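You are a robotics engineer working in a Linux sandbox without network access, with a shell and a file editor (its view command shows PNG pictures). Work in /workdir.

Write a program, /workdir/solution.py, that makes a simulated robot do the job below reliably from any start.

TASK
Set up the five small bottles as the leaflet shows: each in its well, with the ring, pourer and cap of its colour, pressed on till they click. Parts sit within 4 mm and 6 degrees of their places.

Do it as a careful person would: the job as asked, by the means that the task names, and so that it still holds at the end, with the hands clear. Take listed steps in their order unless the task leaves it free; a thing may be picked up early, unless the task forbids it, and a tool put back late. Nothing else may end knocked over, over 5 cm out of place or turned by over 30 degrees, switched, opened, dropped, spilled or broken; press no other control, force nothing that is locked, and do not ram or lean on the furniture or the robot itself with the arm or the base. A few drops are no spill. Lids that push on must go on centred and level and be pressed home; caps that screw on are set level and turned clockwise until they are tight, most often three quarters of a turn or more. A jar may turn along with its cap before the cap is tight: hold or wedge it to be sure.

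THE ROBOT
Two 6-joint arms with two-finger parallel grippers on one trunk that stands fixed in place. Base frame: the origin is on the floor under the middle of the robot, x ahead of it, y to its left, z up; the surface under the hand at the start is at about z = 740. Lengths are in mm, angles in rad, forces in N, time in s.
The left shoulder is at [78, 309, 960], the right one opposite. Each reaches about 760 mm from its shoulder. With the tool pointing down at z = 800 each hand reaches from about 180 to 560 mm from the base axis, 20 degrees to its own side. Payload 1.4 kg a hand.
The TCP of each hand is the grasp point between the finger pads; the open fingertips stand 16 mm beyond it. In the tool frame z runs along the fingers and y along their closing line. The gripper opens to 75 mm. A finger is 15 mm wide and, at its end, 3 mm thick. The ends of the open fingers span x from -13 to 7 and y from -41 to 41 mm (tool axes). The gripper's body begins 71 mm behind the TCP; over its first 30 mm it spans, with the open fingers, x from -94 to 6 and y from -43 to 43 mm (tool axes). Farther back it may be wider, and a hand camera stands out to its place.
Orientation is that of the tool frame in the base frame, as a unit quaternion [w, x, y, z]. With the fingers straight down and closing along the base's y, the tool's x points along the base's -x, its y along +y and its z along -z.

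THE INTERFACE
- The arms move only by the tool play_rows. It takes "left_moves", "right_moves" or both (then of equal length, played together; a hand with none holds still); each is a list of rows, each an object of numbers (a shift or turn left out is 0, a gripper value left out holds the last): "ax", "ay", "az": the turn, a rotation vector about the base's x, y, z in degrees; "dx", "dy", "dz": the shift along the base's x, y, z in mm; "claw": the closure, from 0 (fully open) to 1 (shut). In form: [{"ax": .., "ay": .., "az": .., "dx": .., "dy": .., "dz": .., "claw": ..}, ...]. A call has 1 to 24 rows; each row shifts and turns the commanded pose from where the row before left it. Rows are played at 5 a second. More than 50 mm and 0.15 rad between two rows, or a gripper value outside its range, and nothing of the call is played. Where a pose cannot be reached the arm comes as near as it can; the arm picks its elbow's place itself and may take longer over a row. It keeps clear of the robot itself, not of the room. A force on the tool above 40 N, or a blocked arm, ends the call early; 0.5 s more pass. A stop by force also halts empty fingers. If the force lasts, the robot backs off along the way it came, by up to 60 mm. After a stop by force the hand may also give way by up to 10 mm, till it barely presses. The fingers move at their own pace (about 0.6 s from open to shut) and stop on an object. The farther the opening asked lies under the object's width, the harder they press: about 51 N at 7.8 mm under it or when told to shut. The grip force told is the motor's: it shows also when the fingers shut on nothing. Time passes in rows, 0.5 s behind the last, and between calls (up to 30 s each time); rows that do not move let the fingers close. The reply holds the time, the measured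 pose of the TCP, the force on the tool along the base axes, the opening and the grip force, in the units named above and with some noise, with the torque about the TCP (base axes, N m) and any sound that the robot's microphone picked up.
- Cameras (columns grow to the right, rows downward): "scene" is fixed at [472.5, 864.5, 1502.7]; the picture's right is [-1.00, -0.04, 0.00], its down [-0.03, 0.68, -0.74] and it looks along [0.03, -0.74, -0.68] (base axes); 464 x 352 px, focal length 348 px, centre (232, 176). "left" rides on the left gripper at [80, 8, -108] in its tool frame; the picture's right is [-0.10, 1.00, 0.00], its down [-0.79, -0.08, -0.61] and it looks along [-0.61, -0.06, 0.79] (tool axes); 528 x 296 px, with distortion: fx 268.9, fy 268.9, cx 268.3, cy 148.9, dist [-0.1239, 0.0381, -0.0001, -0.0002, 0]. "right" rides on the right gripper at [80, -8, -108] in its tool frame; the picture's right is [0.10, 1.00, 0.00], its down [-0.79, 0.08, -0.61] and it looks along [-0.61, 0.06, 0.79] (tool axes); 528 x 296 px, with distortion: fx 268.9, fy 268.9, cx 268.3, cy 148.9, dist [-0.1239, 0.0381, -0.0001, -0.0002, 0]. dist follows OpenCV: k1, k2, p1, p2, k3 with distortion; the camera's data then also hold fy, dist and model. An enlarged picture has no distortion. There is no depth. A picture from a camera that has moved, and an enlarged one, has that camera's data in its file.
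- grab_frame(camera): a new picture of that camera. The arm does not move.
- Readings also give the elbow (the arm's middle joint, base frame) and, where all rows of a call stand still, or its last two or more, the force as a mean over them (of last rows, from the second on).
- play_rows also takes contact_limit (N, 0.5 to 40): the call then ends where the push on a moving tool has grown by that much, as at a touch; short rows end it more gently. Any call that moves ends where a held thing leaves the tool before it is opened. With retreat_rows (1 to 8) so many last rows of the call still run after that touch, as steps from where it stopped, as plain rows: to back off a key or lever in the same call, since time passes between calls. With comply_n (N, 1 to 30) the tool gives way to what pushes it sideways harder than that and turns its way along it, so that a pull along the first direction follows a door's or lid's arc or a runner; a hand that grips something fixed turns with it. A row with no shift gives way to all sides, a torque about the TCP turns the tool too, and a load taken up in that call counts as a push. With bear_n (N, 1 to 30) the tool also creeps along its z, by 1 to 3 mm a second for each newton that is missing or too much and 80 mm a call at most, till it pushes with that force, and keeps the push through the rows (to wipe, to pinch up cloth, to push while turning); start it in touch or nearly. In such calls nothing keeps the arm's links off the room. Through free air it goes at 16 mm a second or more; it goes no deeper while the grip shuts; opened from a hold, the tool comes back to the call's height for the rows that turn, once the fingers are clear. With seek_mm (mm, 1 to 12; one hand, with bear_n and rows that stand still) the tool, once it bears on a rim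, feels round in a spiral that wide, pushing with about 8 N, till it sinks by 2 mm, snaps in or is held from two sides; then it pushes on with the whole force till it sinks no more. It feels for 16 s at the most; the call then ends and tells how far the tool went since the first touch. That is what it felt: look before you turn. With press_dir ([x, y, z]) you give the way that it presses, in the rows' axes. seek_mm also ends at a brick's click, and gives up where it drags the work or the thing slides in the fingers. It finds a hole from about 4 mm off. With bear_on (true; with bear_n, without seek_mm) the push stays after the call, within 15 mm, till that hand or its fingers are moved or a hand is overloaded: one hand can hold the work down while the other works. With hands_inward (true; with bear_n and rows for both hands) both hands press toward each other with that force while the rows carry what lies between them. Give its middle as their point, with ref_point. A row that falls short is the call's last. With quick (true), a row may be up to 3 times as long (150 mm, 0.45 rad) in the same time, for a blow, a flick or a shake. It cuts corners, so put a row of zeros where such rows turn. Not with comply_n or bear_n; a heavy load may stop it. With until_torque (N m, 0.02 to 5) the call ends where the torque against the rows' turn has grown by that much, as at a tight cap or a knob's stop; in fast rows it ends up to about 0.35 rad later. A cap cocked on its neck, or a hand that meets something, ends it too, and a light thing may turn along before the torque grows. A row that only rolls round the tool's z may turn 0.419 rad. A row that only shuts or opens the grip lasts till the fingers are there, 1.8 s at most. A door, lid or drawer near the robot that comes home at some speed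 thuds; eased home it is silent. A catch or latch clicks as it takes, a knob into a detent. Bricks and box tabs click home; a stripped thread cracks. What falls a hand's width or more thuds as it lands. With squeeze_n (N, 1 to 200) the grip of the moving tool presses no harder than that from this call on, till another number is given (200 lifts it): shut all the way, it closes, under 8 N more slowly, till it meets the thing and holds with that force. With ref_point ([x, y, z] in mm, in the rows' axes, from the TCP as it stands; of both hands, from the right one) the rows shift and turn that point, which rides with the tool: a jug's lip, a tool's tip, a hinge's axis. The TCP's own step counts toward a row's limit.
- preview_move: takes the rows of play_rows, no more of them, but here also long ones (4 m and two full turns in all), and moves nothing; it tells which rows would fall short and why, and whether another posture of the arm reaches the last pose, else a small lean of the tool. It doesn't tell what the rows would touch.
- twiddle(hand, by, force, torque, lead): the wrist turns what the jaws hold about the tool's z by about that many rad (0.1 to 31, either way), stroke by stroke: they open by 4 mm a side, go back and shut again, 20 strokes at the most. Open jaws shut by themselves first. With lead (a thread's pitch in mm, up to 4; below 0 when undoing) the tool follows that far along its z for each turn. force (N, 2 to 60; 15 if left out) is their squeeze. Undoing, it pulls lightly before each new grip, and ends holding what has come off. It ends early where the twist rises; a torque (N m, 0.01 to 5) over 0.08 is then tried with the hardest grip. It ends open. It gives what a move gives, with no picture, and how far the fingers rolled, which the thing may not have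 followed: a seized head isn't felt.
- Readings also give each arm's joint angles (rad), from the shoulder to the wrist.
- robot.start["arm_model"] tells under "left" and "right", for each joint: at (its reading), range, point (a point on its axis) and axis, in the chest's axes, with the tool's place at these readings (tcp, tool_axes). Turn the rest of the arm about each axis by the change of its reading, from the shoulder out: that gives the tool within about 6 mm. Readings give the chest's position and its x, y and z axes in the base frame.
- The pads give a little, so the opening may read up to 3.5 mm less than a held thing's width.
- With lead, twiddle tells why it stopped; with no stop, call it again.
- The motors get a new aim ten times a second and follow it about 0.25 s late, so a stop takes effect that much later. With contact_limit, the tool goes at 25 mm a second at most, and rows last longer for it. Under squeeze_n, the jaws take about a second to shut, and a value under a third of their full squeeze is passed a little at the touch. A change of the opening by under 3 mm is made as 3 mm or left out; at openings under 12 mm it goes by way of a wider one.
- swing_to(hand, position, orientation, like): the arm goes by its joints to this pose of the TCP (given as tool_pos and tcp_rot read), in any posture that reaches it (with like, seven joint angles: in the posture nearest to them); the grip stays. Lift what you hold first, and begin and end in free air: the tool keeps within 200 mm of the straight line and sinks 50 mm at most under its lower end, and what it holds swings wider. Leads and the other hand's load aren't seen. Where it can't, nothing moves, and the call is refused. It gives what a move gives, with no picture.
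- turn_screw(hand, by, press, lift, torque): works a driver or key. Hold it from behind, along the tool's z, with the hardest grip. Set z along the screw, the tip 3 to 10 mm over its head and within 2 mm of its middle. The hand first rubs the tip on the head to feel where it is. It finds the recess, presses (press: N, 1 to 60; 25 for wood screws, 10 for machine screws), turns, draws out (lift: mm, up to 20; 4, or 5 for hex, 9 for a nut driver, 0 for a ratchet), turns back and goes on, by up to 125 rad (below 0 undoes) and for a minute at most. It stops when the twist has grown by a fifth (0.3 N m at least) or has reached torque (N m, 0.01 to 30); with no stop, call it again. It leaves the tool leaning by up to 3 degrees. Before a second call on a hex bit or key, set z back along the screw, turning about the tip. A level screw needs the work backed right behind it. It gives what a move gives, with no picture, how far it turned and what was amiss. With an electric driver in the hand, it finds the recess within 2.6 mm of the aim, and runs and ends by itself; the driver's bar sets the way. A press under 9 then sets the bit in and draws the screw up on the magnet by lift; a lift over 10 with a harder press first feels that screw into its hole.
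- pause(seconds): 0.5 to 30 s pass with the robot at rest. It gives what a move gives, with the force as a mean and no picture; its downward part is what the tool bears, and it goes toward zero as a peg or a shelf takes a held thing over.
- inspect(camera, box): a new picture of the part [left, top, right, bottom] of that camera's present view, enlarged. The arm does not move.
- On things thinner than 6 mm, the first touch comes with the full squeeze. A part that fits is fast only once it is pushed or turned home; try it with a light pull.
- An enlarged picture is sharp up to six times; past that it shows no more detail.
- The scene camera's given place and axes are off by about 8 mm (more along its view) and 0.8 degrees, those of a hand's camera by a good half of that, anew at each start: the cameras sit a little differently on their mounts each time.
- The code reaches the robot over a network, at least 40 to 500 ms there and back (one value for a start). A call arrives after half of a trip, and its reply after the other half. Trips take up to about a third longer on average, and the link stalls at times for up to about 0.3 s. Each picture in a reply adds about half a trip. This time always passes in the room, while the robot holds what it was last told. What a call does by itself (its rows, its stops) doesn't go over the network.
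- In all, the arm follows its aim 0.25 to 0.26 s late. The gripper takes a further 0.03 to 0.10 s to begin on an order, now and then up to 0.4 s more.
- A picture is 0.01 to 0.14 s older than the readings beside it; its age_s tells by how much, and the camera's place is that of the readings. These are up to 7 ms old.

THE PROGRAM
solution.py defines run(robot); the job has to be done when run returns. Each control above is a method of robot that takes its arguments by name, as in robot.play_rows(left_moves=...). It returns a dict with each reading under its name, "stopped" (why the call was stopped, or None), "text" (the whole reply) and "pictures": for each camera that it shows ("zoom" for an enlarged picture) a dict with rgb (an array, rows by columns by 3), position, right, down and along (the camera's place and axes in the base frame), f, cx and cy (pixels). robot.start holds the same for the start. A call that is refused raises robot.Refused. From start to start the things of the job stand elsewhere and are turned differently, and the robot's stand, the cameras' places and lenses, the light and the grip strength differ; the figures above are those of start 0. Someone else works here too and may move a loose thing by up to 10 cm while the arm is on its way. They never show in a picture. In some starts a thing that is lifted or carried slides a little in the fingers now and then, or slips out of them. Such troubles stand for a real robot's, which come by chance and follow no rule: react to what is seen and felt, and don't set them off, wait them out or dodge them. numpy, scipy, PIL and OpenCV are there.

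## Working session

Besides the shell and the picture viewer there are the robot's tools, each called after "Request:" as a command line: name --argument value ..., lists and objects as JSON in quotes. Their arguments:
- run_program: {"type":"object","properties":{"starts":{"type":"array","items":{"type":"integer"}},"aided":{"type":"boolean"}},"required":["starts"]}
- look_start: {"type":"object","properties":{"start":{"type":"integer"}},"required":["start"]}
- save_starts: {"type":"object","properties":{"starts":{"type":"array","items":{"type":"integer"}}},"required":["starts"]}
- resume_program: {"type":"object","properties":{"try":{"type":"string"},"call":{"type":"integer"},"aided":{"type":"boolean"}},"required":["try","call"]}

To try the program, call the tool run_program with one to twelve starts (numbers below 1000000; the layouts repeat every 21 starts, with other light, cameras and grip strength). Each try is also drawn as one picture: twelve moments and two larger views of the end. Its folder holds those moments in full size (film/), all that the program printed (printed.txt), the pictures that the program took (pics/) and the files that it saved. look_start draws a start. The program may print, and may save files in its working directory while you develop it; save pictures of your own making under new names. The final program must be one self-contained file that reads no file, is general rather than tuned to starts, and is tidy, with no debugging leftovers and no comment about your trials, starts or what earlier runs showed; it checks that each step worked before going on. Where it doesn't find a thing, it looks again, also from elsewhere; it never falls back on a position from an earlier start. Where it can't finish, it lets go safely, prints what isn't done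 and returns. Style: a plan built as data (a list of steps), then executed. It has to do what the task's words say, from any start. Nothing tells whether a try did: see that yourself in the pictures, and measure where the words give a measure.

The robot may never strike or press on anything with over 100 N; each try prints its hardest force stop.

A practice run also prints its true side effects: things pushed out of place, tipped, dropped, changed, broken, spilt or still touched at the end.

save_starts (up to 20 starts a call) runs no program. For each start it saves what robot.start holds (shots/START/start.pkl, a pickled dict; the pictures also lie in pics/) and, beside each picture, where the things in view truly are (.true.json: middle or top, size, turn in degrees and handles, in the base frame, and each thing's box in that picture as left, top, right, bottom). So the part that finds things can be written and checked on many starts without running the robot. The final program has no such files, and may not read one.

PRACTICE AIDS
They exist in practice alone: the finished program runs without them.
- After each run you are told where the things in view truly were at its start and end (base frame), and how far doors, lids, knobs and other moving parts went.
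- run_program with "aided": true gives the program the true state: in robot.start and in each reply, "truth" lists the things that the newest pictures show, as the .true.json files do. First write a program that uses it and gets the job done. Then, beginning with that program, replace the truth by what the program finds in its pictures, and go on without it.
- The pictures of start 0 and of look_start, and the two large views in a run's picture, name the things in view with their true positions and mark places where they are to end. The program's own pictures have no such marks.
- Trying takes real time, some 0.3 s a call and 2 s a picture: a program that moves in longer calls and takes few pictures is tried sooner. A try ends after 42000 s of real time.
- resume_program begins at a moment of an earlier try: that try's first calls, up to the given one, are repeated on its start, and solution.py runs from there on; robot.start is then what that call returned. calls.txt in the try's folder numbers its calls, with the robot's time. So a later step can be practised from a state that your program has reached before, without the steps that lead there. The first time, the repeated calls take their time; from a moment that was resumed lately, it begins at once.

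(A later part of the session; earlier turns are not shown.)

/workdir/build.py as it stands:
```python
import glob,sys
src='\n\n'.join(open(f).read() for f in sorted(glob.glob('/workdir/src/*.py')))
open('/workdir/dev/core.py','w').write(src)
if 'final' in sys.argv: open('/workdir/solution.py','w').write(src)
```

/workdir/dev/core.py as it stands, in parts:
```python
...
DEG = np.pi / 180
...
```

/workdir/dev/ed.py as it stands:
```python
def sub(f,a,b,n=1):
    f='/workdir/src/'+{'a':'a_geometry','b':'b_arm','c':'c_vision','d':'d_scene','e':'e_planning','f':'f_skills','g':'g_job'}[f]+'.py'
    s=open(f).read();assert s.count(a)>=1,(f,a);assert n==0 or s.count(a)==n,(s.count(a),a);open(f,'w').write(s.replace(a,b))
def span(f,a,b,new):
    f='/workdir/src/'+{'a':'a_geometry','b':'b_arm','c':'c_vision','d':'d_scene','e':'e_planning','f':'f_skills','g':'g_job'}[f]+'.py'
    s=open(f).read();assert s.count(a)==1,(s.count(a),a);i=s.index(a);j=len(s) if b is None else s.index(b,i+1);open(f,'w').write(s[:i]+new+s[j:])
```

```bash
cd /workdir && python3 build.py && cd dev && ls /tmp/scene*.pkl && nproc && (for i in 0 1 5 7 10 12 14 17; do python3 t16.py $i > /tmp/t16_$i.txt 2>&1 & done; wait; cat /tmp/t16_{0,1,5,7,10,12,14,17}.txt)
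```

```text
/tmp/scene0.pkl
/tmp/scene1.pkl
/tmp/scene10.pkl
/tmp/scene12.pkl
/tmp/scene14.pkl
/tmp/scene17.pkl
/tmp/scene5.pkl
/tmp/scene7.pkl
2
Traceback (most recent call last):
  File "/workdir/dev/t16.py", line 6, in <module>
    Wk=Worker.__new__(Worker);Wk.scene=S;plan=make_plan(Wk);print('==',i,'%.1fs'%(time.time()-t0));bad=[];PR=[]
                                              ~~~~~~~~~^^^^
  File "/workdir/dev/core.py", line 2091, in make_plan
    aside = [key for key in worker.scene.things if key[0] != 'bottle' and worker.in_the_way(key)]
                                                                          ~~~~~~~~~~~~~~~~~^^^^^
  File "/workdir/dev/core.py", line 2022, in in_the_way
    now, later = (cheapest(planner.grasps(fit, space)).cost for space in (Space(self.scene, []), planner.later))
    ^^^^^^^^^^
  File "/workdir/dev/core.py", line 2022, in <genexpr>
    now, later = (cheapest(planner.grasps(fit, space)).cost for space in (Space(self.scene, []), planner.later))
                           ~~~~~~~~~~~~~~^^^^^^^^^^^^
  File "/workdir/dev/core.py", line 1523, in grasps
    holds = [self.grasp(arm, grip, fit, space, loose=True) for arm in self.scene.arms for grip in self.grips]
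             ~~~~~~~~~~^^^^^^^^^^^^^^^^^^^^^^^^^^^^^^^^^^^
  File "/workdir/dev/core.py", line 1505, in grasp
    hold = best_hold(space or self.space, arm, grip.held, fit, grip.width, grip.height, **options)
  File "/workdir/dev/core.py", line 1452, in best_hold
    plays = [(44, 0)] * (stretched(q) and width < 30 and fit.kind == 'bottle') + [(18, 0), (11, 0.3), (6.5, 1)]
            ~~~~~~~~~~^~~~~~~~~~~~~~~~~~~~~~~~~~~~~~~~~~~~~~~~~~~~~~~~~~~~~~~~
TypeError: can't multiply sequence by non-int of type 'numpy.bool'
Traceback (most recent call last):
  File "/workdir/dev/t16.py", line 6, in <module>
    Wk=Worker.__new__(Worker);Wk.scene=S;plan=make_plan(Wk);print('==',i,'%.1fs'%(time.time()-t0));bad=[];PR=[]
                                              ~~~~~~~~~^^^^
  File "/workdir/dev/core.py", line 2091, in make_plan
    aside = [key for key in worker.scene.things if key[0] != 'bottle' and worker.in_the_way(key)]
                                                                          ~~~~~~~~~~~~~~~~~^^^^^
  File "/workdir/dev/core.py", line 2022, in in_the_way
    now, later = (cheapest(planner.grasps(fit, space)).cost for space in (Space(self.scene, []), planner.later))
    ^^^^^^^^^^
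  File "/workdir/dev/core.py", line 2022, in <genexpr>
    now, later = (cheapest(planner.grasps(fit, space)).cost for space in (Space(self.scene, []), planner.later))
                           ~~~~~~~~~~~~~~^^^^^^^^^^^^
  File "/workdir/dev/core.py", line 1523, in grasps
    holds = [self.grasp(arm, grip, fit, space, loose=True) for arm in self.scene.arms for grip in self.grips]
             ~~~~~~~~~~^^^^^^^^^^^^^^^^^^^^^^^^^^^^^^^^^^^
  File "/workdir/dev/core.py", line 1505, in grasp
    hold = best_hold(space or self.space, arm, grip.held, fit, grip.width, grip.height, **options)
  File "/workdir/dev/core.py", line 1452, in best_hold
    plays = [(44, 0)] * (stretched(q) and width < 30 and fit.kind == 'bottle') + [(18, 0), (11, 0.3), (6.5, 1)]
            ~~~~~~~~~~^~~~~~~~~~~~~~~~~~~~~~~~~~~~~~~~~~~~~~~~~~~~~~~~~~~~~~~~
TypeError: can't multiply sequence by non-int of type 'numpy.bool'
Traceback (most recent call last):
  File "/workdir/dev/t16.py", line 6, in <module>
    Wk=Worker.__new__(Worker);Wk.scene=S;plan=make_plan(Wk);print('==',i,'%.1fs'%(time.time()-t0));bad=[];PR=[]
                                              ~~~~~~~~~^^^^
  File "/workdir/dev/core.py", line 2091, in make_plan
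    aside = [key for key in worker.scene.things if key[0] != 'bottle' and worker.in_the_way(key)]
                                                                          ~~~~~~~~~~~~~~~~~^^^^^
  File "/workdir/dev/core.py", line 2022, in in_the_way
    now, later = (cheapest(planner.grasps(fit, space)).cost for space in (Space(self.scene, []), planner.later))
    ^^^^^^^^^^
  File "/workdir/dev/core.py", line 2022, in <genexpr>
    now, later = (cheapest(planner.grasps(fit, space)).cost for space in (Space(self.scene, []), planner.later))
                           ~~~~~~~~~~~~~~^^^^^^^^^^^^
  File "/workdir/dev/core.py", line 1523, in grasps
    holds = [self.grasp(arm, grip, fit, space, loose=True) for arm in self.scene.arms for grip in self.grips]
             ~~~~~~~~~~^^^^^^^^^^^^^^^^^^^^^^^^^^^^^^^^^^^
  File "/workdir/dev/core.py", line 1505, in grasp
    hold = best_hold(space or self.space, arm, grip.held, fit, grip.width, grip.height, **options)
  File "/workdir/dev/core.py", line 1452, in best_hold
    plays = [(44, 0)] * (stretched(q) and width < 30 and fit.kind == 'bottle') + [(18, 0), (11, 0.3), (6.5, 1)]
            ~~~~~~~~~~^~~~~~~~~~~~~~~~~~~~~~~~~~~~~~~~~~~~~~~~~~~~~~~~~~~~~~~~
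TypeError: can't multiply sequence by non-int of type 'numpy.bool'
Traceback (most recent call last):
  File "/workdir/dev/t16.py", line 6, in <module>
    Wk=Worker.__new__(Worker);Wk.scene=S;plan=make_plan(Wk);print('==',i,'%.1fs'%(time.time()-t0));bad=[];PR=[]
                                              ~~~~~~~~~^^^^
  File "/workdir/dev/core.py", line 2091, in make_plan
    aside = [key for key in worker.scene.things if key[0] != 'bottle' and worker.in_the_way(key)]
                                                                          ~~~~~~~~~~~~~~~~~^^^^^
  File "/workdir/dev/core.py", line 2022, in in_the_way
    now, later = (cheapest(planner.grasps(fit, space)).cost for space in (Space(self.scene, []), planner.later))
    ^^^^^^^^^^
  File "/workdir/dev/core.py", line 2022, in <genexpr>
    now, later = (cheapest(planner.grasps(fit, space)).cost for space in (Space(self.scene, []), planner.later))
                           ~~~~~~~~~~~~~~^^^^^^^^^^^^
  File "/workdir/dev/core.py", line 1523, in grasps
    holds = [self.grasp(arm, grip, fit, space, loose=True) for arm in self.scene.arms for grip in self.grips]
             ~~~~~~~~~~^^^^^^^^^^^^^^^^^^^^^^^^^^^^^^^^^^^
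  File "/workdir/dev/core.py", line 1505, in grasp
    hold = best_hold(space or self.space, arm, grip.held, fit, grip.width, grip.height, **options)
  File "/workdir/dev/core.py", line 1452, in best_hold
    plays = [(44, 0)] * (stretched(q) and width < 30 and fit.kind == 'bottle') + [(18, 0), (11, 0.3), (6.5, 1)]
            ~~~~~~~~~~^~~~~~~~~~~~~~~~~~~~~~~~~~~~~~~~~~~~~~~~~~~~~~~~~~~~~~~~
TypeError: can't multiply sequence by non-int of type 'numpy.bool'
Traceback (most recent call last):
  File "/workdir/dev/t16.py", line 6, in <module>
    Wk=Worker.__new__(Worker);Wk.scene=S;plan=make_plan(Wk);print('==',i,'%.1fs'%(time.time()-t0));bad=[];PR=[]
                                              ~~~~~~~~~^^^^
  File "/workdir/dev/core.py", line 2091, in make_plan
    aside = [key for key in worker.scene.things if key[0] != 'bottle' and worker.in_the_way(key)]
                                                                          ~~~~~~~~~~~~~~~~~^^^^^
  File "/workdir/dev/core.py", line 2022, in in_the_way
    now, later = (cheapest(planner.grasps(fit, space)).cost for space in (Space(self.scene, []), planner.later))
    ^^^^^^^^^^
  File "/workdir/dev/core.py", line 2022, in <genexpr>
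    now, later = (cheapest(planner.grasps(fit, space)).cost for space in (Space(self.scene, []), planner.later))
                           ~~~~~~~~~~~~~~^^^^^^^^^^^^
  File "/workdir/dev/core.py", line 1523, in grasps
    holds = [self.grasp(arm, grip, fit, space, loose=True) for arm in self.scene.arms for grip in self.grips]
             ~~~~~~~~~~^^^^^^^^^^^^^^^^^^^^^^^^^^^^^^^^^^^
  File "/workdir/dev/core.py", line 1505, in grasp
    hold = best_hold(space or self.space, arm, grip.held, fit, grip.width, grip.height, **options)
  File "/workdir/dev/core.py", line 1452, in best_hold
    plays = [(44, 0)] * (stretched(q) and width < 30 and fit.kind == 'bottle') + [(18, 0), (11, 0.3), (6.5, 1)]
            ~~~~~~~~~~^~~~~~~~~~~~~~~~~~~~~~~~~~~~~~~~~~~~~~~~~~~~~~~~~~~~~~~~
TypeError: can't multiply sequence by non-int of type 'numpy.bool'
Traceback (most recent call last):
  File "/workdir/dev/t16.py", line 6, in <module>
    Wk=Worker.__new__(Worker);Wk.scene=S;plan=make_plan(Wk);print('==',i,'%.1fs'%(time.time()-t0));bad=[];PR=[]
                                              ~~~~~~~~~^^^^
  File "/workdir/dev/core.py", line 2091, in make_plan
    aside = [key for key in worker.scene.things if key[0] != 'bottle' and worker.in_the_way(key)]
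                                                                          ~~~~~~~~~~~~~~~~~^^^^^
  File "/workdir/dev/core.py", line 2022, in in_the_way
    now, later = (cheapest(planner.grasps(fit, space)).cost for space in (Space(self.scene, []), planner.later))
    ^^^^^^^^^^
  File "/workdir/dev/core.py", line 2022, in <genexpr>
    now, later = (cheapest(planner.grasps(fit, space)).cost for space in (Space(self.scene, []), planner.later))
                           ~~~~~~~~~~~~~~^^^^^^^^^^^^
  File "/workdir/dev/core.py", line 1523, in grasps
    holds = [self.grasp(arm, grip, fit, space, loose=True) for arm in self.scene.arms for grip in self.grips]
             ~~~~~~~~~~^^^^^^^^^^^^^^^^^^^^^^^^^^^^^^^^^^^
  File "/workdir/dev/core.py", line 1505, in grasp
    hold = best_hold(space or self.space, arm, grip.held, fit, grip.width, grip.height, **options)
  File "/workdir/dev/core.py", line 1452, in best_hold
    plays = [(44, 0)] * (stretched(q) and width < 30 and fit.kind == 'bottle') + [(18, 0), (11, 0.3), (6.5, 1)]
            ~~~~~~~~~~^~~~~~~~~~~~~~~~~~~~~~~~~~~~~~~~~~~~~~~~~~~~~~~~~~~~~~~~
TypeError: can't multiply sequence by non-int of type 'numpy.bool'
Traceback (most recent call last):
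  File "/workdir/dev/t16.py", line 6, in <module>
    Wk=Worker.__new__(Worker);Wk.scene=S;plan=make_plan(Wk);print('==',i,'%.1fs'%(time.time()-t0));bad=[];PR=[]
                                              ~~~~~~~~~^^^^
  File "/workdir/dev/core.py", line 2091, in make_plan
    aside = [key for key in worker.scene.things if key[0] != 'bottle' and worker.in_the_way(key)]
                                                                          ~~~~~~~~~~~~~~~~~^^^^^
  File "/workdir/dev/core.py", line 2022, in in_the_way
    now, later = (cheapest(planner.grasps(fit, space)).cost for space in (Space(self.scene, []), planner.later))
    ^^^^^^^^^^
  File "/workdir/dev/core.py", line 2022, in <genexpr>
    now, later = (cheapest(planner.grasps(fit, space)).cost for space in (Space(self.scene, []), planner.later))
                           ~~~~~~~~~~~~~~^^^^^^^^^^^^
  File "/workdir/dev/core.py", line 1523, in grasps
    holds = [self.grasp(arm, grip, fit, space, loose=True) for arm in self.scene.arms for grip in self.grips]
             ~~~~~~~~~~^^^^^^^^^^^^^^^^^^^^^^^^^^^^^^^^^^^
  File "/workdir/dev/core.py", line 1505, in grasp
    hold = best_hold(space or self.space, arm, grip.held, fit, grip.width, grip.height, **options)
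  File "/workdir/dev/core.py", line 1452, in best_hold
    plays = [(44, 0)] * (stretched(q) and width < 30 and fit.kind == 'bottle') + [(18, 0), (11, 0.3), (6.5, 1)]
            ~~~~~~~~~~^~~~~~~~~~~~~~~~~~~~~~~~~~~~~~~~~~~~~~~~~~~~~~~~~~~~~~~~
TypeError: can't multiply sequence by non-int of type 'numpy.bool'
Traceback (most recent call last):
  File "/workdir/dev/t16.py", line 6, in <module>
    Wk=Worker.__new__(Worker);Wk.scene=S;plan=make_plan(Wk);print('==',i,'%.1fs'%(time.time()-t0));bad=[];PR=[]
                                              ~~~~~~~~~^^^^
  File "/workdir/dev/core.py", line 2091, in make_plan
    aside = [key for key in worker.scene.things if key[0] != 'bottle' and worker.in_the_way(key)]
                                                                          ~~~~~~~~~~~~~~~~~^^^^^
  File "/workdir/dev/core.py", line 2022, in in_the_way
    now, later = (cheapest(planner.grasps(fit, space)).cost for space in (Space(self.scene, []), planner.later))
    ^^^^^^^^^^
  File "/workdir/dev/core.py", line 2022, in <genexpr>
    now, later = (cheapest(planner.grasps(fit, space)).cost for space in (Space(self.scene, []), planner.later))
                           ~~~~~~~~~~~~~~^^^^^^^^^^^^
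  File "/workdir/dev/core.py", line 1523, in grasps
    holds = [self.grasp(arm, grip, fit, space, loose=True) for arm in self.scene.arms for grip in self.grips]
             ~~~~~~~~~~^^^^^^^^^^^^^^^^^^^^^^^^^^^^^^^^^^^
  File "/workdir/dev/core.py", line 1505, in grasp
    hold = best_hold(space or self.space, arm, grip.held, fit, grip.width, grip.height, **options)
  File "/workdir/dev/core.py", line 1452, in best_hold
    plays = [(44, 0)] * (stretched(q) and width < 30 and fit.kind == 'bottle') + [(18, 0), (11, 0.3), (6.5, 1)]
            ~~~~~~~~~~^~~~~~~~~~~~~~~~~~~~~~~~~~~~~~~~~~~~~~~~~~~~~~~~~~~~~~~~
TypeError: can't multiply sequence by non-int of type 'numpy.bool'
```

```bash
cd /workdir && cat src/c_vision.py
```

```text
# ---------------------------------------------------------------- pictures and shapes

# The order of the wells on the leaflet and on the rack's strip, from left to right.
COLOURS = ('orange', 'red', 'purple', 'green', 'blue')
# How clearly a pixel has a colour (above 0 maybe, above 1 surely), from log(red / green) and log(blue / green).
TINTS = {
    'orange': lambda u, v, light: np.where(light > 175, np.minimum((u - 0.36) / 0.3, (-v - 0.1 - 0.28 * u) / 0.4),
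                                           np.minimum((u - 0.54) / 0.15, (-v - 0.2 - 0.28 * u) / 0.3)),
    'red': lambda u, v, light: np.minimum((u - 0.34 + 0.9 * np.minimum(v + 0.05, 0)) / 0.45,
                                          np.minimum(v + 0.22 + 0.28 * u, 0.14 - v) / 0.1),
    'purple': lambda u, v, light: np.minimum((v - 0.16) / 0.25, (u - 0.06) / 0.15),
    'green': lambda u, v, light: np.minimum((-u - 0.14) / 0.3, (0.2 * u - v - 0.1) / 0.1),
    'blue': lambda u, v, light: np.minimum((v - 0.1) / 0.25, (0.03 - u) / 0.15),
}
DARKEST = {'orange': 48, 'red': 36, 'purple': 12, 'green': 12, 'blue': 12}      # the rack is a dark orange
TABLE_RGB = np.array([205.0, 193.0, 163.0])
SURE, LIKELY = 0.8, 0.66        # scores of recognise()
FLOORS = (TABLE, WELL_FLOOR, RACK_TOP, BLOCK_TOP)


@dataclass(frozen=True)
class Shape:
    """A turned part. Heights run along its axis, from the face on which it sits when fitted."""
    coloured: np.ndarray    # convex pieces of its coloured outline, three (height, radius) circles each
    middle: float           # the height of the middle of that outline
    solid: tuple            # (from, to, radius) cylinders that make up all of it
    rests: tuple            # (height of its origin, rise of its axis) for the ways in which it can rest


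SHAPES = {
    'bottle': Shape(np.array([[(26, 25.1), (60, 25.1), (100, 25.1)]]), 63,
                    ((0, 112, 25.2), (112, 126, 20), (126, 154, 12)), ((0, 90), (25, 0))),
    'ring': Shape(np.array([[(0, 18.7), (15.4, 18.7), (16, 18.1)]]), 8,
                  ((0, 16, 18.7),), ((0, 90), (18.7, 0))),
    'pourer': Shape(np.array([[(-20, 6.1), (-16, 6.5), (2, 6.5)], [(0, 15.3), (2, 15.3), (4, 15.3)],
                              [(2, 10.8), (8, 10.8), (16, 10.8)]]
                             + [[(z - 1.4, 6.5), (z, 8.2), (z + 1.4, 6.5)] for z in (-14.5, -10.55, -6.6, -2.65)]), 0,
                    ((-20, 0, 8.2), (0, 4, 15.3), (4, 16, 10.8), (16, 41, 4.8)), ((15.8, -18), (20, 90))),
    'cap': Shape(np.array([[(0, 9.3), (3, 9.3), (4, 8.4)], [(0, 8.45), (29, 8.0), (31, 5.0)]]), 15,
                 ((0, 31, 9.0),), ((9.3, -2), (0, 90), (31, -90))),
}


def camera_frame(picture):
    u, _, v = np.linalg.svd(np.array([picture['right'], picture['down'], picture['along']], float).T)
    return pose(u @ v, picture['position'])


class Lens:
    def __init__(self, picture):
        self.f, self.centre = picture['f'], np.array([picture['cx'], picture['cy']]) - 0.5
        self.bend = (0.0, 0.0) if picture.get('dist') is None else picture['dist'][:2]
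        self.size = np.array(picture['rgb'].shape[1::-1])

    def stretch(self, xy):
        square = (xy * xy).sum(-1, keepdims=True)
        return 1 + self.bend[0] * square + self.bend[1] * square ** 2

    def rays(self, pixels):
        """Where the pixels' rays meet the plane at depth 1."""
        xy = seen = (np.asarray(pixels, float) - self.centre) / self.f
        for _ in range(8):
            xy = seen / self.stretch(xy)
        return xy

    def pixels(self, camera, points):
        local = (np.asarray(points, float) - camera[:3, 3]) @ camera[:3, :3]
        xy = np.where(local[..., 2:] > 1, np.clip(local[..., :2] / np.maximum(local[..., 2:], 1), -3, 3), 3)
        return xy * self.stretch(xy) * self.f + self.centre

    def shows(self, pixels, border=0):
        return np.all((pixels >= border) & (pixels <= self.size - 1 - border), axis=-1)


class Viewpoint:
    """The readings at which a picture was taken; its place follows the arm's latest calibration."""

    def __init__(self, arm, picture):
        self.arm, self.q, self.torque = arm, arm.q.copy(), arm.load_torque(arm.q)
        self.mount = inverse(chain(arm.side, arm.reading)[0]) @ camera_frame(picture)

    def camera(self, build=None):
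        build = build or self.arm.build
        return build.tool(self.q, self.torque) @ build.mount_error @ self.mount


def filled(mask, share):
    """A mask without its holes, and without inlets whose radius is under this share of its size."""
    radius = share * np.sqrt(np.count_nonzero(mask)) + 0.5
    grown = cv2.distanceTransform(1 - mask, cv2.DIST_L2, cv2.DIST_MASK_PRECISE) <= radius
    closed = mask | (cv2.distanceTransform(grown.astype(np.uint8), cv2.DIST_L2, cv2.DIST_MASK_PRECISE) > radius)
    return cv2.drawContours(closed, cv2.findContours(closed, cv2.RETR_EXTERNAL, cv2.CHAIN_APPROX_SIMPLE)[0], -1, 1, -1)


class Picture:
    """A new picture of a hand's camera, whole or enlarged."""

    def __init__(self, arm, box=None):
        if box is None:
            data = arm.robot.grab_frame(camera=arm.name)['pictures'][arm.name]
        else:
            data = arm.robot.inspect(camera=arm.name, box=[int(v) for v in box])['pictures']['zoom']
        self.arm, self.lens, self.viewpoint = arm, Lens(data), Viewpoint(arm, data)
        self.raw = np.asarray(data['rgb'])
        self.develop()

    def develop(self):
        """Takes over the arm's latest calibration."""
        self.camera = self.viewpoint.camera()
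        self.forget()

    def forget(self):
        for name in ('image', 'tint'):
            self.__dict__.pop(name, None)

    @cached_property
    def image(self):
        return cv2.GaussianBlur(self.raw * self.arm.gains, (0, 0), 0.7)

    @cached_property
    def tint(self):
        red, green, blue = cv2.split(np.log(self.image + 5))
        return red - green, blue - green, self.image[..., 0]

    def pixels(self, points):
        return self.lens.pixels(self.camera, points)

    def directions(self, pixels):
        xy = self.lens.rays(pixels)
        return np.concatenate([xy, np.ones_like(xy[..., :1])], -1) @ self.camera[:3, :3].T

    def at_height(self, pixels, height):
        """Where the pixels' rays meet a level plane."""
        rays = self.directions(pixels)
        return self.camera[:3, 3] + rays * (height - self.camera[2, 3]) / np.minimum(rays[..., 2:], -1e-3)

    def sample(self, pixels, layer=None):
        pixels = pixels.astype(np.float32)
        return cv2.remap(self.image if layer is None else layer, pixels[..., 0], pixels[..., 1], cv2.INTER_LINEAR,
                         borderMode=cv2.BORDER_REPLICATE)

    def blobs(self, colour, least=12):
        """Masks of the patches of one colour, with their holes and the inlets of print and gloss filled."""
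        strength = np.minimum(TINTS[colour](*self.tint), (self.image.max(2) - DARKEST[colour]) / 12)
        count, labels, stats, _ = cv2.connectedComponentsWithStats((strength > 0).astype(np.uint8))
        areas, cores = stats[:, cv2.CC_STAT_AREA], np.bincount(labels[strength > 1], minlength=count)
        masks, taken = [], np.zeros(labels.shape, np.uint8)
        for label in sorted(np.flatnonzero((areas >= least) & (cores >= np.maximum(3, 0.1 * areas))), key=lambda k: -areas[k]):
            mask = (labels == label).astype(np.uint8)
            if label == 0 or taken[mask > 0].mean() > 0.5:
                continue
            masks.append(filled(mask, 0.075))
            taken |= masks[-1]
        return masks

    def outline(self, mask, count=140):
        """Rays through a mask's edge, to a fraction of a pixel, and the colour just outside each."""
        points, normals = [], []
        for contour in cv2.findContours(mask, cv2.RETR_EXTERNAL, cv2.CHAIN_APPROX_NONE)[0]:
            line = ndimage.gaussian_filter1d(contour[:, 0].astype(float), 1.5, axis=0, mode='wrap')
            along = np.roll(line, -2, 0) - np.roll(line, 2, 0)
            points.append(line)
            normals.append(along[:, ::-1] * (-1, 1) / (np.linalg.norm(along, axis=1, keepdims=True) + 1e-9))
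        points, normals = np.vstack(points + [np.zeros((0, 2))]), np.vstack(normals + [np.zeros((0, 2))])
        keep = np.flatnonzero(self.lens.shows(points, 4))
        if len(keep) < 8:
            return np.zeros((0, 2)), np.zeros((0, 3))
        keep = keep[np.unique(np.linspace(0, len(keep) - 1, count).astype(int))]
        points, normals, steps = points[keep], normals[keep], np.arange(-3, 4.01, 0.5)
        colours = self.sample(points[:, None] + normals[:, None] * steps[:, None])
        change = ((colours[:, 2:] - colours[:, :-2]) ** 2).sum(2) * np.exp(-((steps[1:-1] - 0.5) / 3) ** 2)
        change = np.maximum(change - 0.5 * change.max(1, keepdims=True), 0) + 1e-9
        return self.lens.rays(points + normals * (change @ steps[1:-1] / change.sum(1))[:, None]), colours[:, -1]


def balance(picture):
    """Sets a camera's gains so that the table top, the commonest bright surface, has its own colour."""
    pixels = picture.raw[:picture.raw.shape[0] // 2].reshape(-1, 3).astype(float)
    value = pixels.max(1)
    bright = pixels[(value >= np.percentile(value, 65)) & (pixels.min(1) > 0.56 * value)]
    if len(bright) > 2000:
        picture.arm.gains = (TABLE_RGB / np.median(bright, axis=0)).astype(np.float32)
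        picture.develop()


FAN = np.linspace(0, 2 * np.pi, 72, endpoint=False)


def tangents(pieces, origins, axes):
    """Lines that touch the outline of each convex piece, for several poses in the camera's frame."""
    centres = origins[:, None, None] + pieces[..., :1] * axes[:, None, None]
    discs = (np.eye(3) - axes[:, :, None] * axes[:, None])[:, None, None] * pieces[..., 1, None, None] ** 2
    conics = discs - centres[..., None] * centres[..., None, :]
    conics = conics / conics[..., 2:, 2:]
    middle = conics[..., :2, 2]
    spread = middle[..., None] * middle[..., None, :] - conics[..., :2, :2]

    def support(angles):
        c, s = np.cos(angles)[:, :, None], np.sin(angles)[:, :, None]
        square = spread[..., 0, :1] * c * c + 2 * spread[..., 0, 1:] * c * s + spread[..., 1, 1:] * s * s
        return middle[..., :1] * c + middle[..., 1:] * s + np.sqrt(np.maximum(square, 0))

    angles = np.broadcast_to(FAN, centres.shape[:2] + FAN.shape)
    reach = support(angles)
    lead = reach[:, :, :-1] - reach[:, :, 1:]
    after = np.roll(lead, -1, 3)
    crossing = FAN + FAN[1] * np.clip(lead / (lead - after + 1e-15), 0, 1)
    flanks = np.concatenate([np.take_along_axis(crossing, flip.argmax(3)[..., None], 3)[..., 0]
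                             for flip in ((lead < 0) & (after >= 0), (lead >= 0) & (after < 0))], 2)
    angles = np.concatenate([angles, flanks], 2)
    return np.stack([np.cos(angles), np.sin(angles), -np.concatenate([reach.max(2), support(flanks).max(2)], 2)], 3)


def outside(kind, camera, origins, axes, rays, nearby=False):
    """How far outside a part's coloured outline each ray passes (at depth 1), for each pose.

    With nearby, all poses are taken to be next to the first, which is much faster."""
    origins, axes = (np.atleast_2d(origins) - camera[:3, 3]) @ camera[:3, :3], np.atleast_2d(axes) @ camera[:3, :3]
    rays, pieces = np.c_[rays, np.ones(len(rays))], SHAPES[kind].coloured

    def distance(some):
        lines = tangents(some, origins, axes)
        if not nearby:
            return (lines @ rays.T).max(2).min(1)
        first = lines[0] @ rays.T
        piece = first.max(1).argmin(0)
        return (lines[:, piece, first.argmax(1)[piece, np.arange(len(rays))]] * rays).sum(2)

    result = distance(pieces)
    if kind == 'bottle':        # A label is a band: the end that faces the camera is open.
        eye = -origins[0] @ axes[0]
        for end, faces in ((pieces[:, :1], eye < pieces[0, 0, 0]), (pieces[:, 2:], eye > pieces[0, 2, 0])):
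            if faces:
                result = np.maximum(result, -distance(np.repeat(end, 3, axis=1)))
    return result


@dataclass
class Fit:
    kind: str
    origin: np.ndarray
    axis: np.ndarray
    misfit: float = 1.0         # 0 if all outline points lie on the model, 1 if none do
    covered: float = 0.0        # mm of outline that agree with the model
    spread: np.ndarray = None   # covariance of the middle
    rest: tuple = None          # the height of its origin and the rise of its axis, where it is known to rest

    @property
    def middle(self):
        return self.origin + SHAPES[self.kind].middle * self.axis

    @property
    def convincing(self):
        return self.misfit < 0.5 and self.covered > {'bottle': 42, 'cap': 20}.get(self.kind, 32)

    def moved(self, frame):
        return replace(self, origin=apply(frame, self.origin), axis=frame[:3, :3] @ self.axis)

    def rested(self, middle):
        """This part exactly as it must rest, with its middle over the given place."""
        height, rise = self.rest
        axis = level(heading(self.axis)) * np.cos(rise) + UP * np.sin(rise)
        return replace(self, origin=np.r_[(middle - SHAPES[self.kind].middle * axis)[:2], height], axis=axis)


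def fit_outline(picture, rays, guess, shift, swing, rise, coarse=3.0, across=None, pivot=None):
    """Fits a part's pose to outline rays. The guess is trusted to within shift (mm along the base axes, at the
    pivot's height), swing (rad, about the vertical or towards 'across') and rise (rad, at right angles to that)."""
    height, camera = SHAPES[guess.kind].middle if pivot is None else pivot, picture.camera
    anchor = guess.origin + height * guess.axis
    depth = (guess.middle - camera[:3, 3]) @ camera[:3, 2]
    if across is None:
        across = np.cross(UP, guess.axis) if abs(guess.axis[2]) < 0.9 else camera[:3, 0]
    second = unit(np.cross(guess.axis, across))
    tilts = np.array([np.cross(second, guess.axis), second])
    prior = np.diag(1 / np.r_[np.broadcast_to(shift, 3), swing, rise] ** 2)
    probes = np.vstack([np.zeros(5), np.diag([0.01, 0.01, 0.01, 5e-4, 5e-4])])
    fine = max(0.1, 0.45 * depth / picture.lens.f)
    state = np.zeros(5)
    for scale in np.geomspace(max(coarse, fine), fine, 4):
        for _ in range(4):
            states = state + probes
            axes = guess.axis + states[:, 3:] @ tilts
            axes /= np.linalg.norm(axes, axis=1, keepdims=True)
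            gaps = outside(guess.kind, camera, anchor + states[:, :3] - height * axes, axes, rays, True) * depth
            slopes = (gaps[1:] - gaps[0]).T / probes[1:].sum(1)
            weights = min(1, 30 / len(rays)) / (1 + (gaps[0] / (2 * scale)) ** 2) ** 2 / scale ** 2
            information = slopes.T @ (slopes * weights[:, None]) + prior
            step = np.linalg.solve(information, slopes.T @ (weights * gaps[0]) + prior @ state)
            state -= step
            if np.abs(slopes @ step).max() < 0.15 * scale:
                break
    axis = unit(guess.axis + state[3:] @ tilts)
    origin = anchor + state[:3] - height * axis
    gaps = outside(guess.kind, camera, origin, axis, rays)[0] * depth
    agree = np.abs(gaps) < 3 * fine + 0.2
    spacing = np.median(np.linalg.norm(np.diff(rays, axis=0), axis=1)) * depth
    return Fit(guess.kind, origin, axis, float(np.mean(gaps ** 2 / (gaps ** 2 + (2 * fine + 0.2) ** 2))),
               agree.sum() * spacing, np.linalg.inv(information)[:3, :3])


def overlap(picture, fit, mask):
    """The share that a mask and a part's outline have in common, as far as the picture goes."""
    left, top, width, height = cv2.boundingRect(mask)
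    pixels = np.stack(np.meshgrid(np.linspace(left - 0.6 * width, left + 1.6 * width, 48),
                                  np.linspace(top - 0.6 * height, top + 1.6 * height, 48)), 2).reshape(-1, 2)
    pixels = pixels[picture.lens.shows(pixels)].round().astype(int)
    model = outside(fit.kind, picture.camera, fit.origin, fit.axis, picture.lens.rays(pixels))[0] < 0
    seen = mask[pixels[:, 1], pixels[:, 0]] > 0
    return (model & seen).sum() / max((model | seen).sum(), 1)


def recognise(picture, patch, floors, doubt, kinds=tuple(SHAPES)):
    """The resting part that explains a patch best, as (score, fit).

    floors(place) tells at which heights parts can rest; doubt is how far off the picture's own height may be."""
    centre, eye = np.argwhere(patch).mean(0)[::-1], picture.camera[:3, 3]
    found, outlines = [], {}
    for kind in kinds:
        shape = SHAPES[kind]
        for (lift, rise), floor in itertools.product(shape.rests, FLOORS):
            in_hole = (kind, rise) == ('pourer', 90)
            if in_hole and floor != WELL_FLOOR:
                continue
            inlets = 0.16 if kind == 'bottle' else 0.25 if in_hole else 0       # left by the print, or by the spout
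            if inlets not in outlines:
                mask = filled(patch, inlets) if inlets else patch
                outlines[inlets] = mask, picture.outline(mask)[0]
            (mask, rays), rise = outlines[inlets], rise * DEG
            middle = picture.at_height(centre, floor + lift + shape.middle * np.sin(rise))
            depth = (middle - eye) @ picture.camera[:3, 2]
            area = mask.sum() * (depth / picture.lens.f) ** 2 * depth / norm(middle - eye)
            least, most = {'bottle': (900, 5200), 'ring': (380, 1700), 'pourer': (380, 1400), 'cap': (170, 850)}[kind]
            if len(rays) < 12 or not least < area < most or depth > 1000 or floor not in floors(middle):
                continue
            turns = [0.0] if abs(rise) > 1 else np.arange(16) * np.pi / 8
            axes = np.array([level(turn) * np.cos(rise) + UP * np.sin(rise) for turn in turns])
            costs = np.array([np.minimum(np.abs(outside(kind, picture.camera, middle - shape.middle * axis, axis, rays))
                                         * depth, 6).mean() for axis in axes])
            best = int(costs.argmin())
            if costs[best] > (5.2 if kind == 'bottle' else 3.2):
                continue
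            dips = np.where(np.abs((np.arange(len(axes)) - best + 8) % 16 - 8) > 2, costs, np.inf)
            others = {'cap': [(best + 8) % 16], 'pourer': [int(dips.argmin())]}.get(kind, []) if len(axes) > 1 else []
            for axis in axes[[best] + others]:
                guess = Fit(kind, middle - shape.middle * axis, axis)
                fit = fit_outline(picture, rays, guess, (40, 40, doubt), 0.5 if len(axes) > 1 else doubt / 250,
                                  doubt / 250, 8.0 if kind == 'bottle' else 3.0)
                strain = ((fit.middle[2] - middle[2]) / (doubt + 0.015 * (eye[2] - middle[2]))) ** 2 \
                    + ((np.arcsin(fit.axis[2]) - rise) / (0.05 + doubt / 200)) ** 2
                fit.rest = floor + lift, rise
                found.append((overlap(picture, fit, mask) - 0.5 * fit.misfit - 0.01 * strain, fit))
    return max(found, key=lambda item: item[0], default=(0.0, None))


def zoom_box(lens, pixels, border=1.25, most=6):
    """The part of a camera's view, enlarged at most so many times, that holds these pixels."""
    low, high = pixels.min(0), pixels.max(0)
    share = np.clip(((high - low) * border + 10) / lens.size, 1 / most, 0.98).max()
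    half = lens.size * share / 2
    centre = np.clip((low + high) / 2, half, lens.size - half)
    return np.r_[centre - half, centre + half].round()


def rim_points(fit):
    """Points round a part's coloured outline."""
    first = unit(np.cross(fit.axis, (0.31, 0.53, 0.79)))
    circle = np.outer(np.cos(FAN[::6]), first) + np.outer(np.sin(FAN[::6]), np.cross(fit.axis, first))
    circles = SHAPES[fit.kind].coloured.reshape(-1, 2)
    return (fit.origin + circles[:, :1, None] * fit.axis + circles[:, 1:, None] * circle).reshape(-1, 3)


def close_up(arm, fits, border=1.5):
    pixels = arm.lens.pixels(arm.tool @ arm.camera_in_tool, np.vstack([rim_points(fit) for fit in fits]))
    return Picture(arm, zoom_box(arm.lens, np.clip(pixels, 0, arm.lens.size), border))


def refind(picture, colour, guess, shift, swing, rise, reach=6.0, beside=(), **options):
    """Fits a part that is within reach (mm) of where it is expected; it may be partly hidden.

    Outline that belongs to the parts beside it, or borders on the fingers, is left out."""
    depth = (guess.middle - picture.camera[:3, 3]) @ picture.camera[:3, 2]
    masks = picture.blobs(colour, 25)
    if not masks or depth < 40:
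        return None
    rays, behind = picture.outline(np.max(masks, axis=0), 700)
    own = behind.max(1) > 62
    for other in beside if len(rays) else ():
        if (other.middle - picture.camera[:3, 3]) @ picture.camera[:3, 2] > 70:
            own &= outside(other.kind, picture.camera, other.origin, other.axis, rays)[0] * depth > 1.0
    rays, fit = rays[own], None
    for _ in range(3 if len(rays) >= 15 else 0):
        near = rays[np.abs(outside(guess.kind, picture.camera, guess.origin, guess.axis, rays)[0]) * depth < reach]
        if len(near) < 15:
            break
        fit = fit_outline(picture, near[::1 + len(near) // 250], guess, shift, swing, rise, reach / 2, **options)
        if norm(fit.middle - guess.middle) < 0.4 * reach:
            break
        guess = fit
    return fit


# ---------------------------------------------------------------- self-calibration

FINGERTIPS = np.array([(6.2, -38.9, 16), (6.2, 38.9, 16)])


def fingertip_picture(arm):
    return Picture(arm, zoom_box(arm.lens, arm.lens.pixels(arm.mount, FINGERTIPS), 1.2))


def locate_camera(arm, pictures):
    """Finds where a camera sits from the open fingertips, which are all that stays dark in its pictures."""
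    lens, mount = pictures[0].lens, arm.mount
    dark = np.max([picture.raw.max(2) for picture in pictures], axis=0) < 105
    labels = ndimage.label(cv2.morphologyEx(dark.astype(np.uint8), cv2.MORPH_OPEN, np.ones((3, 3))))[0]
    columns, crosses, wanted = np.flatnonzero(labels[-1]), [], []
    for tip in FINGERTIPS if len(columns) else ():
        column = lens.pixels(mount, tip)[0]
        pixels = np.argwhere(labels == labels[-1, columns[np.abs(columns - column).argmin()]])[:, ::-1]
        pixels = pixels[np.abs(pixels[:, 0] - column) < 0.1 * lens.f]
        if len(pixels) < 200:
            return
        rays = np.c_[lens.rays(pixels), np.ones(len(pixels))] @ mount[:3, :3].T
        _, y, z = (mount[:3, 3] + rays * (tip[0] - mount[0, 3]) / rays[:, :1]).T
        end = np.sort(z)[-6]
        crosses.append(np.cross(np.eye(3), unit((tip[0], y[np.abs(z - end + 1.9) < 1.1].mean(), end) - mount[:3, 3])))
        wanted.append(crosses[-1] @ (tip - mount[:3, 3]))
    if crosses:
        shift = np.linalg.lstsq(np.vstack(crosses), np.concatenate(wanted), rcond=None)[0]
        if norm(shift) < 25:
            arm.usual[Build.MOUNT][:3] = shift
            arm.build = Build(arm.side, arm.usual)


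@dataclass
class Sighting:
    colour: str
    viewpoint: Viewpoint
    local: Fit              # in the camera's frame
    score: float

    @property
    def key(self):
        return self.local.kind, self.colour

    @property
    def fit(self):
        return self.local.moved(self.viewpoint.camera())


def calibrate(arms, sightings, rounds=3):
    """Fits both arms' Build so that the sightings of each part agree; gives where the parts are."""
    size = len(Build.USUAL)
    marks = list(dict.fromkeys(s.key for s in sightings))
    views = list(dict.fromkeys(s.viewpoint for s in sightings))
    numbers = np.array([(arm.build.numbers - arm.usual) / Build.SPREAD for arm in arms])
    columns = 2 * size + 3 * len(marks)
    prior = np.zeros((2 * size + 6, columns))
    prior[:2 * size, :2 * size] = np.eye(2 * size)
    prior[2 * size:, Build.BASE], prior[2 * size:, size:][:, Build.BASE] = np.eye(6), -np.eye(6)
    for _ in range(rounds):
        cameras = {}
        for index, arm in enumerate(arms):
            builds = [Build(arm.side, arm.usual + (numbers[index] + probe) * Build.SPREAD)
                      for probe in np.vstack([np.zeros(size), 1e-3 * np.eye(size)])]
            cameras.update({view: np.array([view.camera(build) for build in builds]) for view in views if view.arm is arm})
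        slopes, gaps = np.zeros((len(sightings), 4, columns)), np.zeros((len(sightings), 4))
        for row, sighting in enumerate(sightings):
            frames, first = cameras[sighting.viewpoint], arms.index(sighting.viewpoint.arm) * size
            points = frames[:, :3, :3] @ sighting.local.middle + frames[:, :3, 3]
            ray, mark = unit(points[0] - frames[0, :3, 3]), 2 * size + 3 * marks.index(sighting.key)
            side = unit(np.cross(ray, frames[0, :3, 1]))
            trust = np.array([side / 0.9, np.cross(ray, side) / 0.7, ray / (1 + 0.015 * norm(sighting.local.middle))])
            slopes[row, :3, first:first + size] = trust @ (points[1:] - points[0]).T / 1e-3
            slopes[row, :3, mark:mark + 3], slopes[row, 3, mark + 2] = -trust, 1.0
            gaps[row] = np.r_[trust @ points[0], -sighting.local.rested(points[0]).middle[2]]
        start = np.r_[numbers.ravel(), np.zeros(3 * len(marks))]
        weights = np.ones(len(sightings))
        for scale in (30, 15, 8, 5, 3, 3, 3, 3):
            system = np.vstack([(slopes * weights[:, None, None]).reshape(-1, columns), prior])
            wanted = -np.r_[(gaps * weights[:, None]).ravel(), prior @ start]
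            change = np.linalg.solve(system.T @ system + 1e-9 * np.eye(columns), system.T @ wanted)
            misses = np.linalg.norm(gaps + slopes @ change, axis=1)
            weights = 1 / np.sqrt(1 + (misses / scale) ** 4)
        numbers += change[:2 * size].reshape(2, size)
    for arm, own in zip(arms, numbers):
        arm.build = Build(arm.side, arm.usual + own * Build.SPREAD)
    return dict(zip(marks, change[2 * size:].reshape(-1, 3)))
```

```bash
cd /workdir/dev && python3 -c "
from ed import *
sub('b','    return q[2] < 52 * DEG','    return bool(q[2] < 52 * DEG)')
" && cd .. && python3 build.py && cd dev && (python3 t16.py 0 1 5 7 > /tmp/t16_a.txt 2>&1 & python3 t16.py 10 12 14 17 > /tmp/t16_b.txt 2>&1; wait; cut -c1-190 /tmp/t16_a.txt /tmp/t16_b.txt | tail -70)
```

```text
== 0 6.3s
fit ring    orange  r [677, 883] rack [-216.   94.] az  178 | direct none | relay none DRAG inf 0.2+0.6s
fit ring    red     r [744, 1013] rack [-355.  120.] az  165 | direct none | relay none DRAG 2.1 tilt 63 [-14.46   0.67   6.26] 0.2+0.2s
fit pourer  orange  r [493, 276] rack [ 294. -238.] az  132 | direct R   98 c4.6 gap40 | relay R  128 c2.7 gap40 view 15 1.1+0.0s
fit cap     orange  r [669, 915] rack [-285.   74.] az   65 | direct none | relay L    0e c3.8 gap49 view 26 0.6+0.0s
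press ['L   36 c2.6', 'L   36 c2.3', 'L   36 c2.6', 'L   40 c3.3', 'R   32 c1.2']
== 1 6.1s
fit cap     green   r [632, 966] rack [-307.    2.] az  149 | direct none | relay L    0e c3.9 gap49 view 16 0.8+0.0s
press ['L   34 c2.4', 'L   30 c1.6', 'L   30 c1.4', 'L   32 c1.8', 'L   34 c2.6']
== 5 6.1s
move cap     orange  r [595, 847] rack [-124.   73.] az -113 | direct none | relay L    0e c1.5 gap49 view 16 0.5+0.0s
fit pourer  orange  r [610, 428] rack [355.  10.] az  -68 | direct none | relay R  108 c3.6 gap40 view 15 1.4+0.0s
fit pourer  red     r [636, 334] rack [458. -39.] az  144 | direct R   90 c3.9 gap40 | relay - view 20 0.1+0.0s
fit cap     green   r [692, 1047] rack [-365.   66.] az  148 | direct none | relay none DRAG 1.4 tilt 43 [ 7.49 -0.05  9.93] 0.2+0.3s
press ['L   28 c0.8', 'L   26 c0.7', 'L   24 c0.7', 'L   24 c0.7', 'L   26 c0.7']
== 7 6.8s
press ['L   22 c0.7', 'L   18 c0.7', 'L   18 c0.7', 'L   20 c0.7', 'L   24 c0.7']
== 10 6.6s
move cap     green   r [594, 913] rack [-190.   96.] az  -74 | direct none | relay L    0e c1.5 gap49 view 15 0.5+0.0s
move cap     purple  r [544, 849] rack [-132.   53.] az -121 | direct none | relay L    0e c4.1 gap49 view 19 0.6+0.0s
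move pourer  purple  r [450, 743] rack [-63. -14.] az  -94 | direct none | relay none DRAG inf 0.3+0.6s
fit pourer  orange  r [303, 393] rack [ 239. -220.] az -140 | direct none | relay L -130 c3.8 gap34 view 16 1.0+0.0s
fit pourer  red     r [553, 551] rack [217.  73.] az   -8 | direct none | relay R  128 c4.2 gap40 view 16 1.0+0.0s
fit pourer  purple  r [450, 743] rack [-63. -14.] az  -94 | direct none | relay none DRAG inf 0.5+0.7s
press ['L   24 c0.7', 'L   16 c0.7', 'L   24 c0.7', 'L   24 c0.7', 'L   24 c0.7']
== 12 7.0s
press ['L   22 c0.7', 'L   24 c0.8', 'L   26 c1.6', 'R   22 c0.7', 'R   14 c0.7']
== 14 6.7s
move pourer  orange  r [479, 589] rack [-11. -14.] az  120 | direct none | relay R   40 c2.4 gap40 view 17 1.0+0.0s
fit pourer  purple  r [365, 388] rack [ 122. -192.] az -127 | direct L   81 c3.9 gap40 | relay - view 29 0.1+0.0s
press ['L   22 c0.7', 'L   22 c0.7', 'L   22 c0.7', 'L   26 c0.7', 'R   18 c0.7']
== 17 6.5s
fit cap     purple  r [584, 793] rack [-206.   33.] az -175 | direct none | relay L    0e c7.3 gap38 view 44 0.7+0.0s
press ['L   28 c1.2', 'L   28 c1.3', 'L   30 c2.0', 'R   30 c1.8', 'R   22 c0.7']
```

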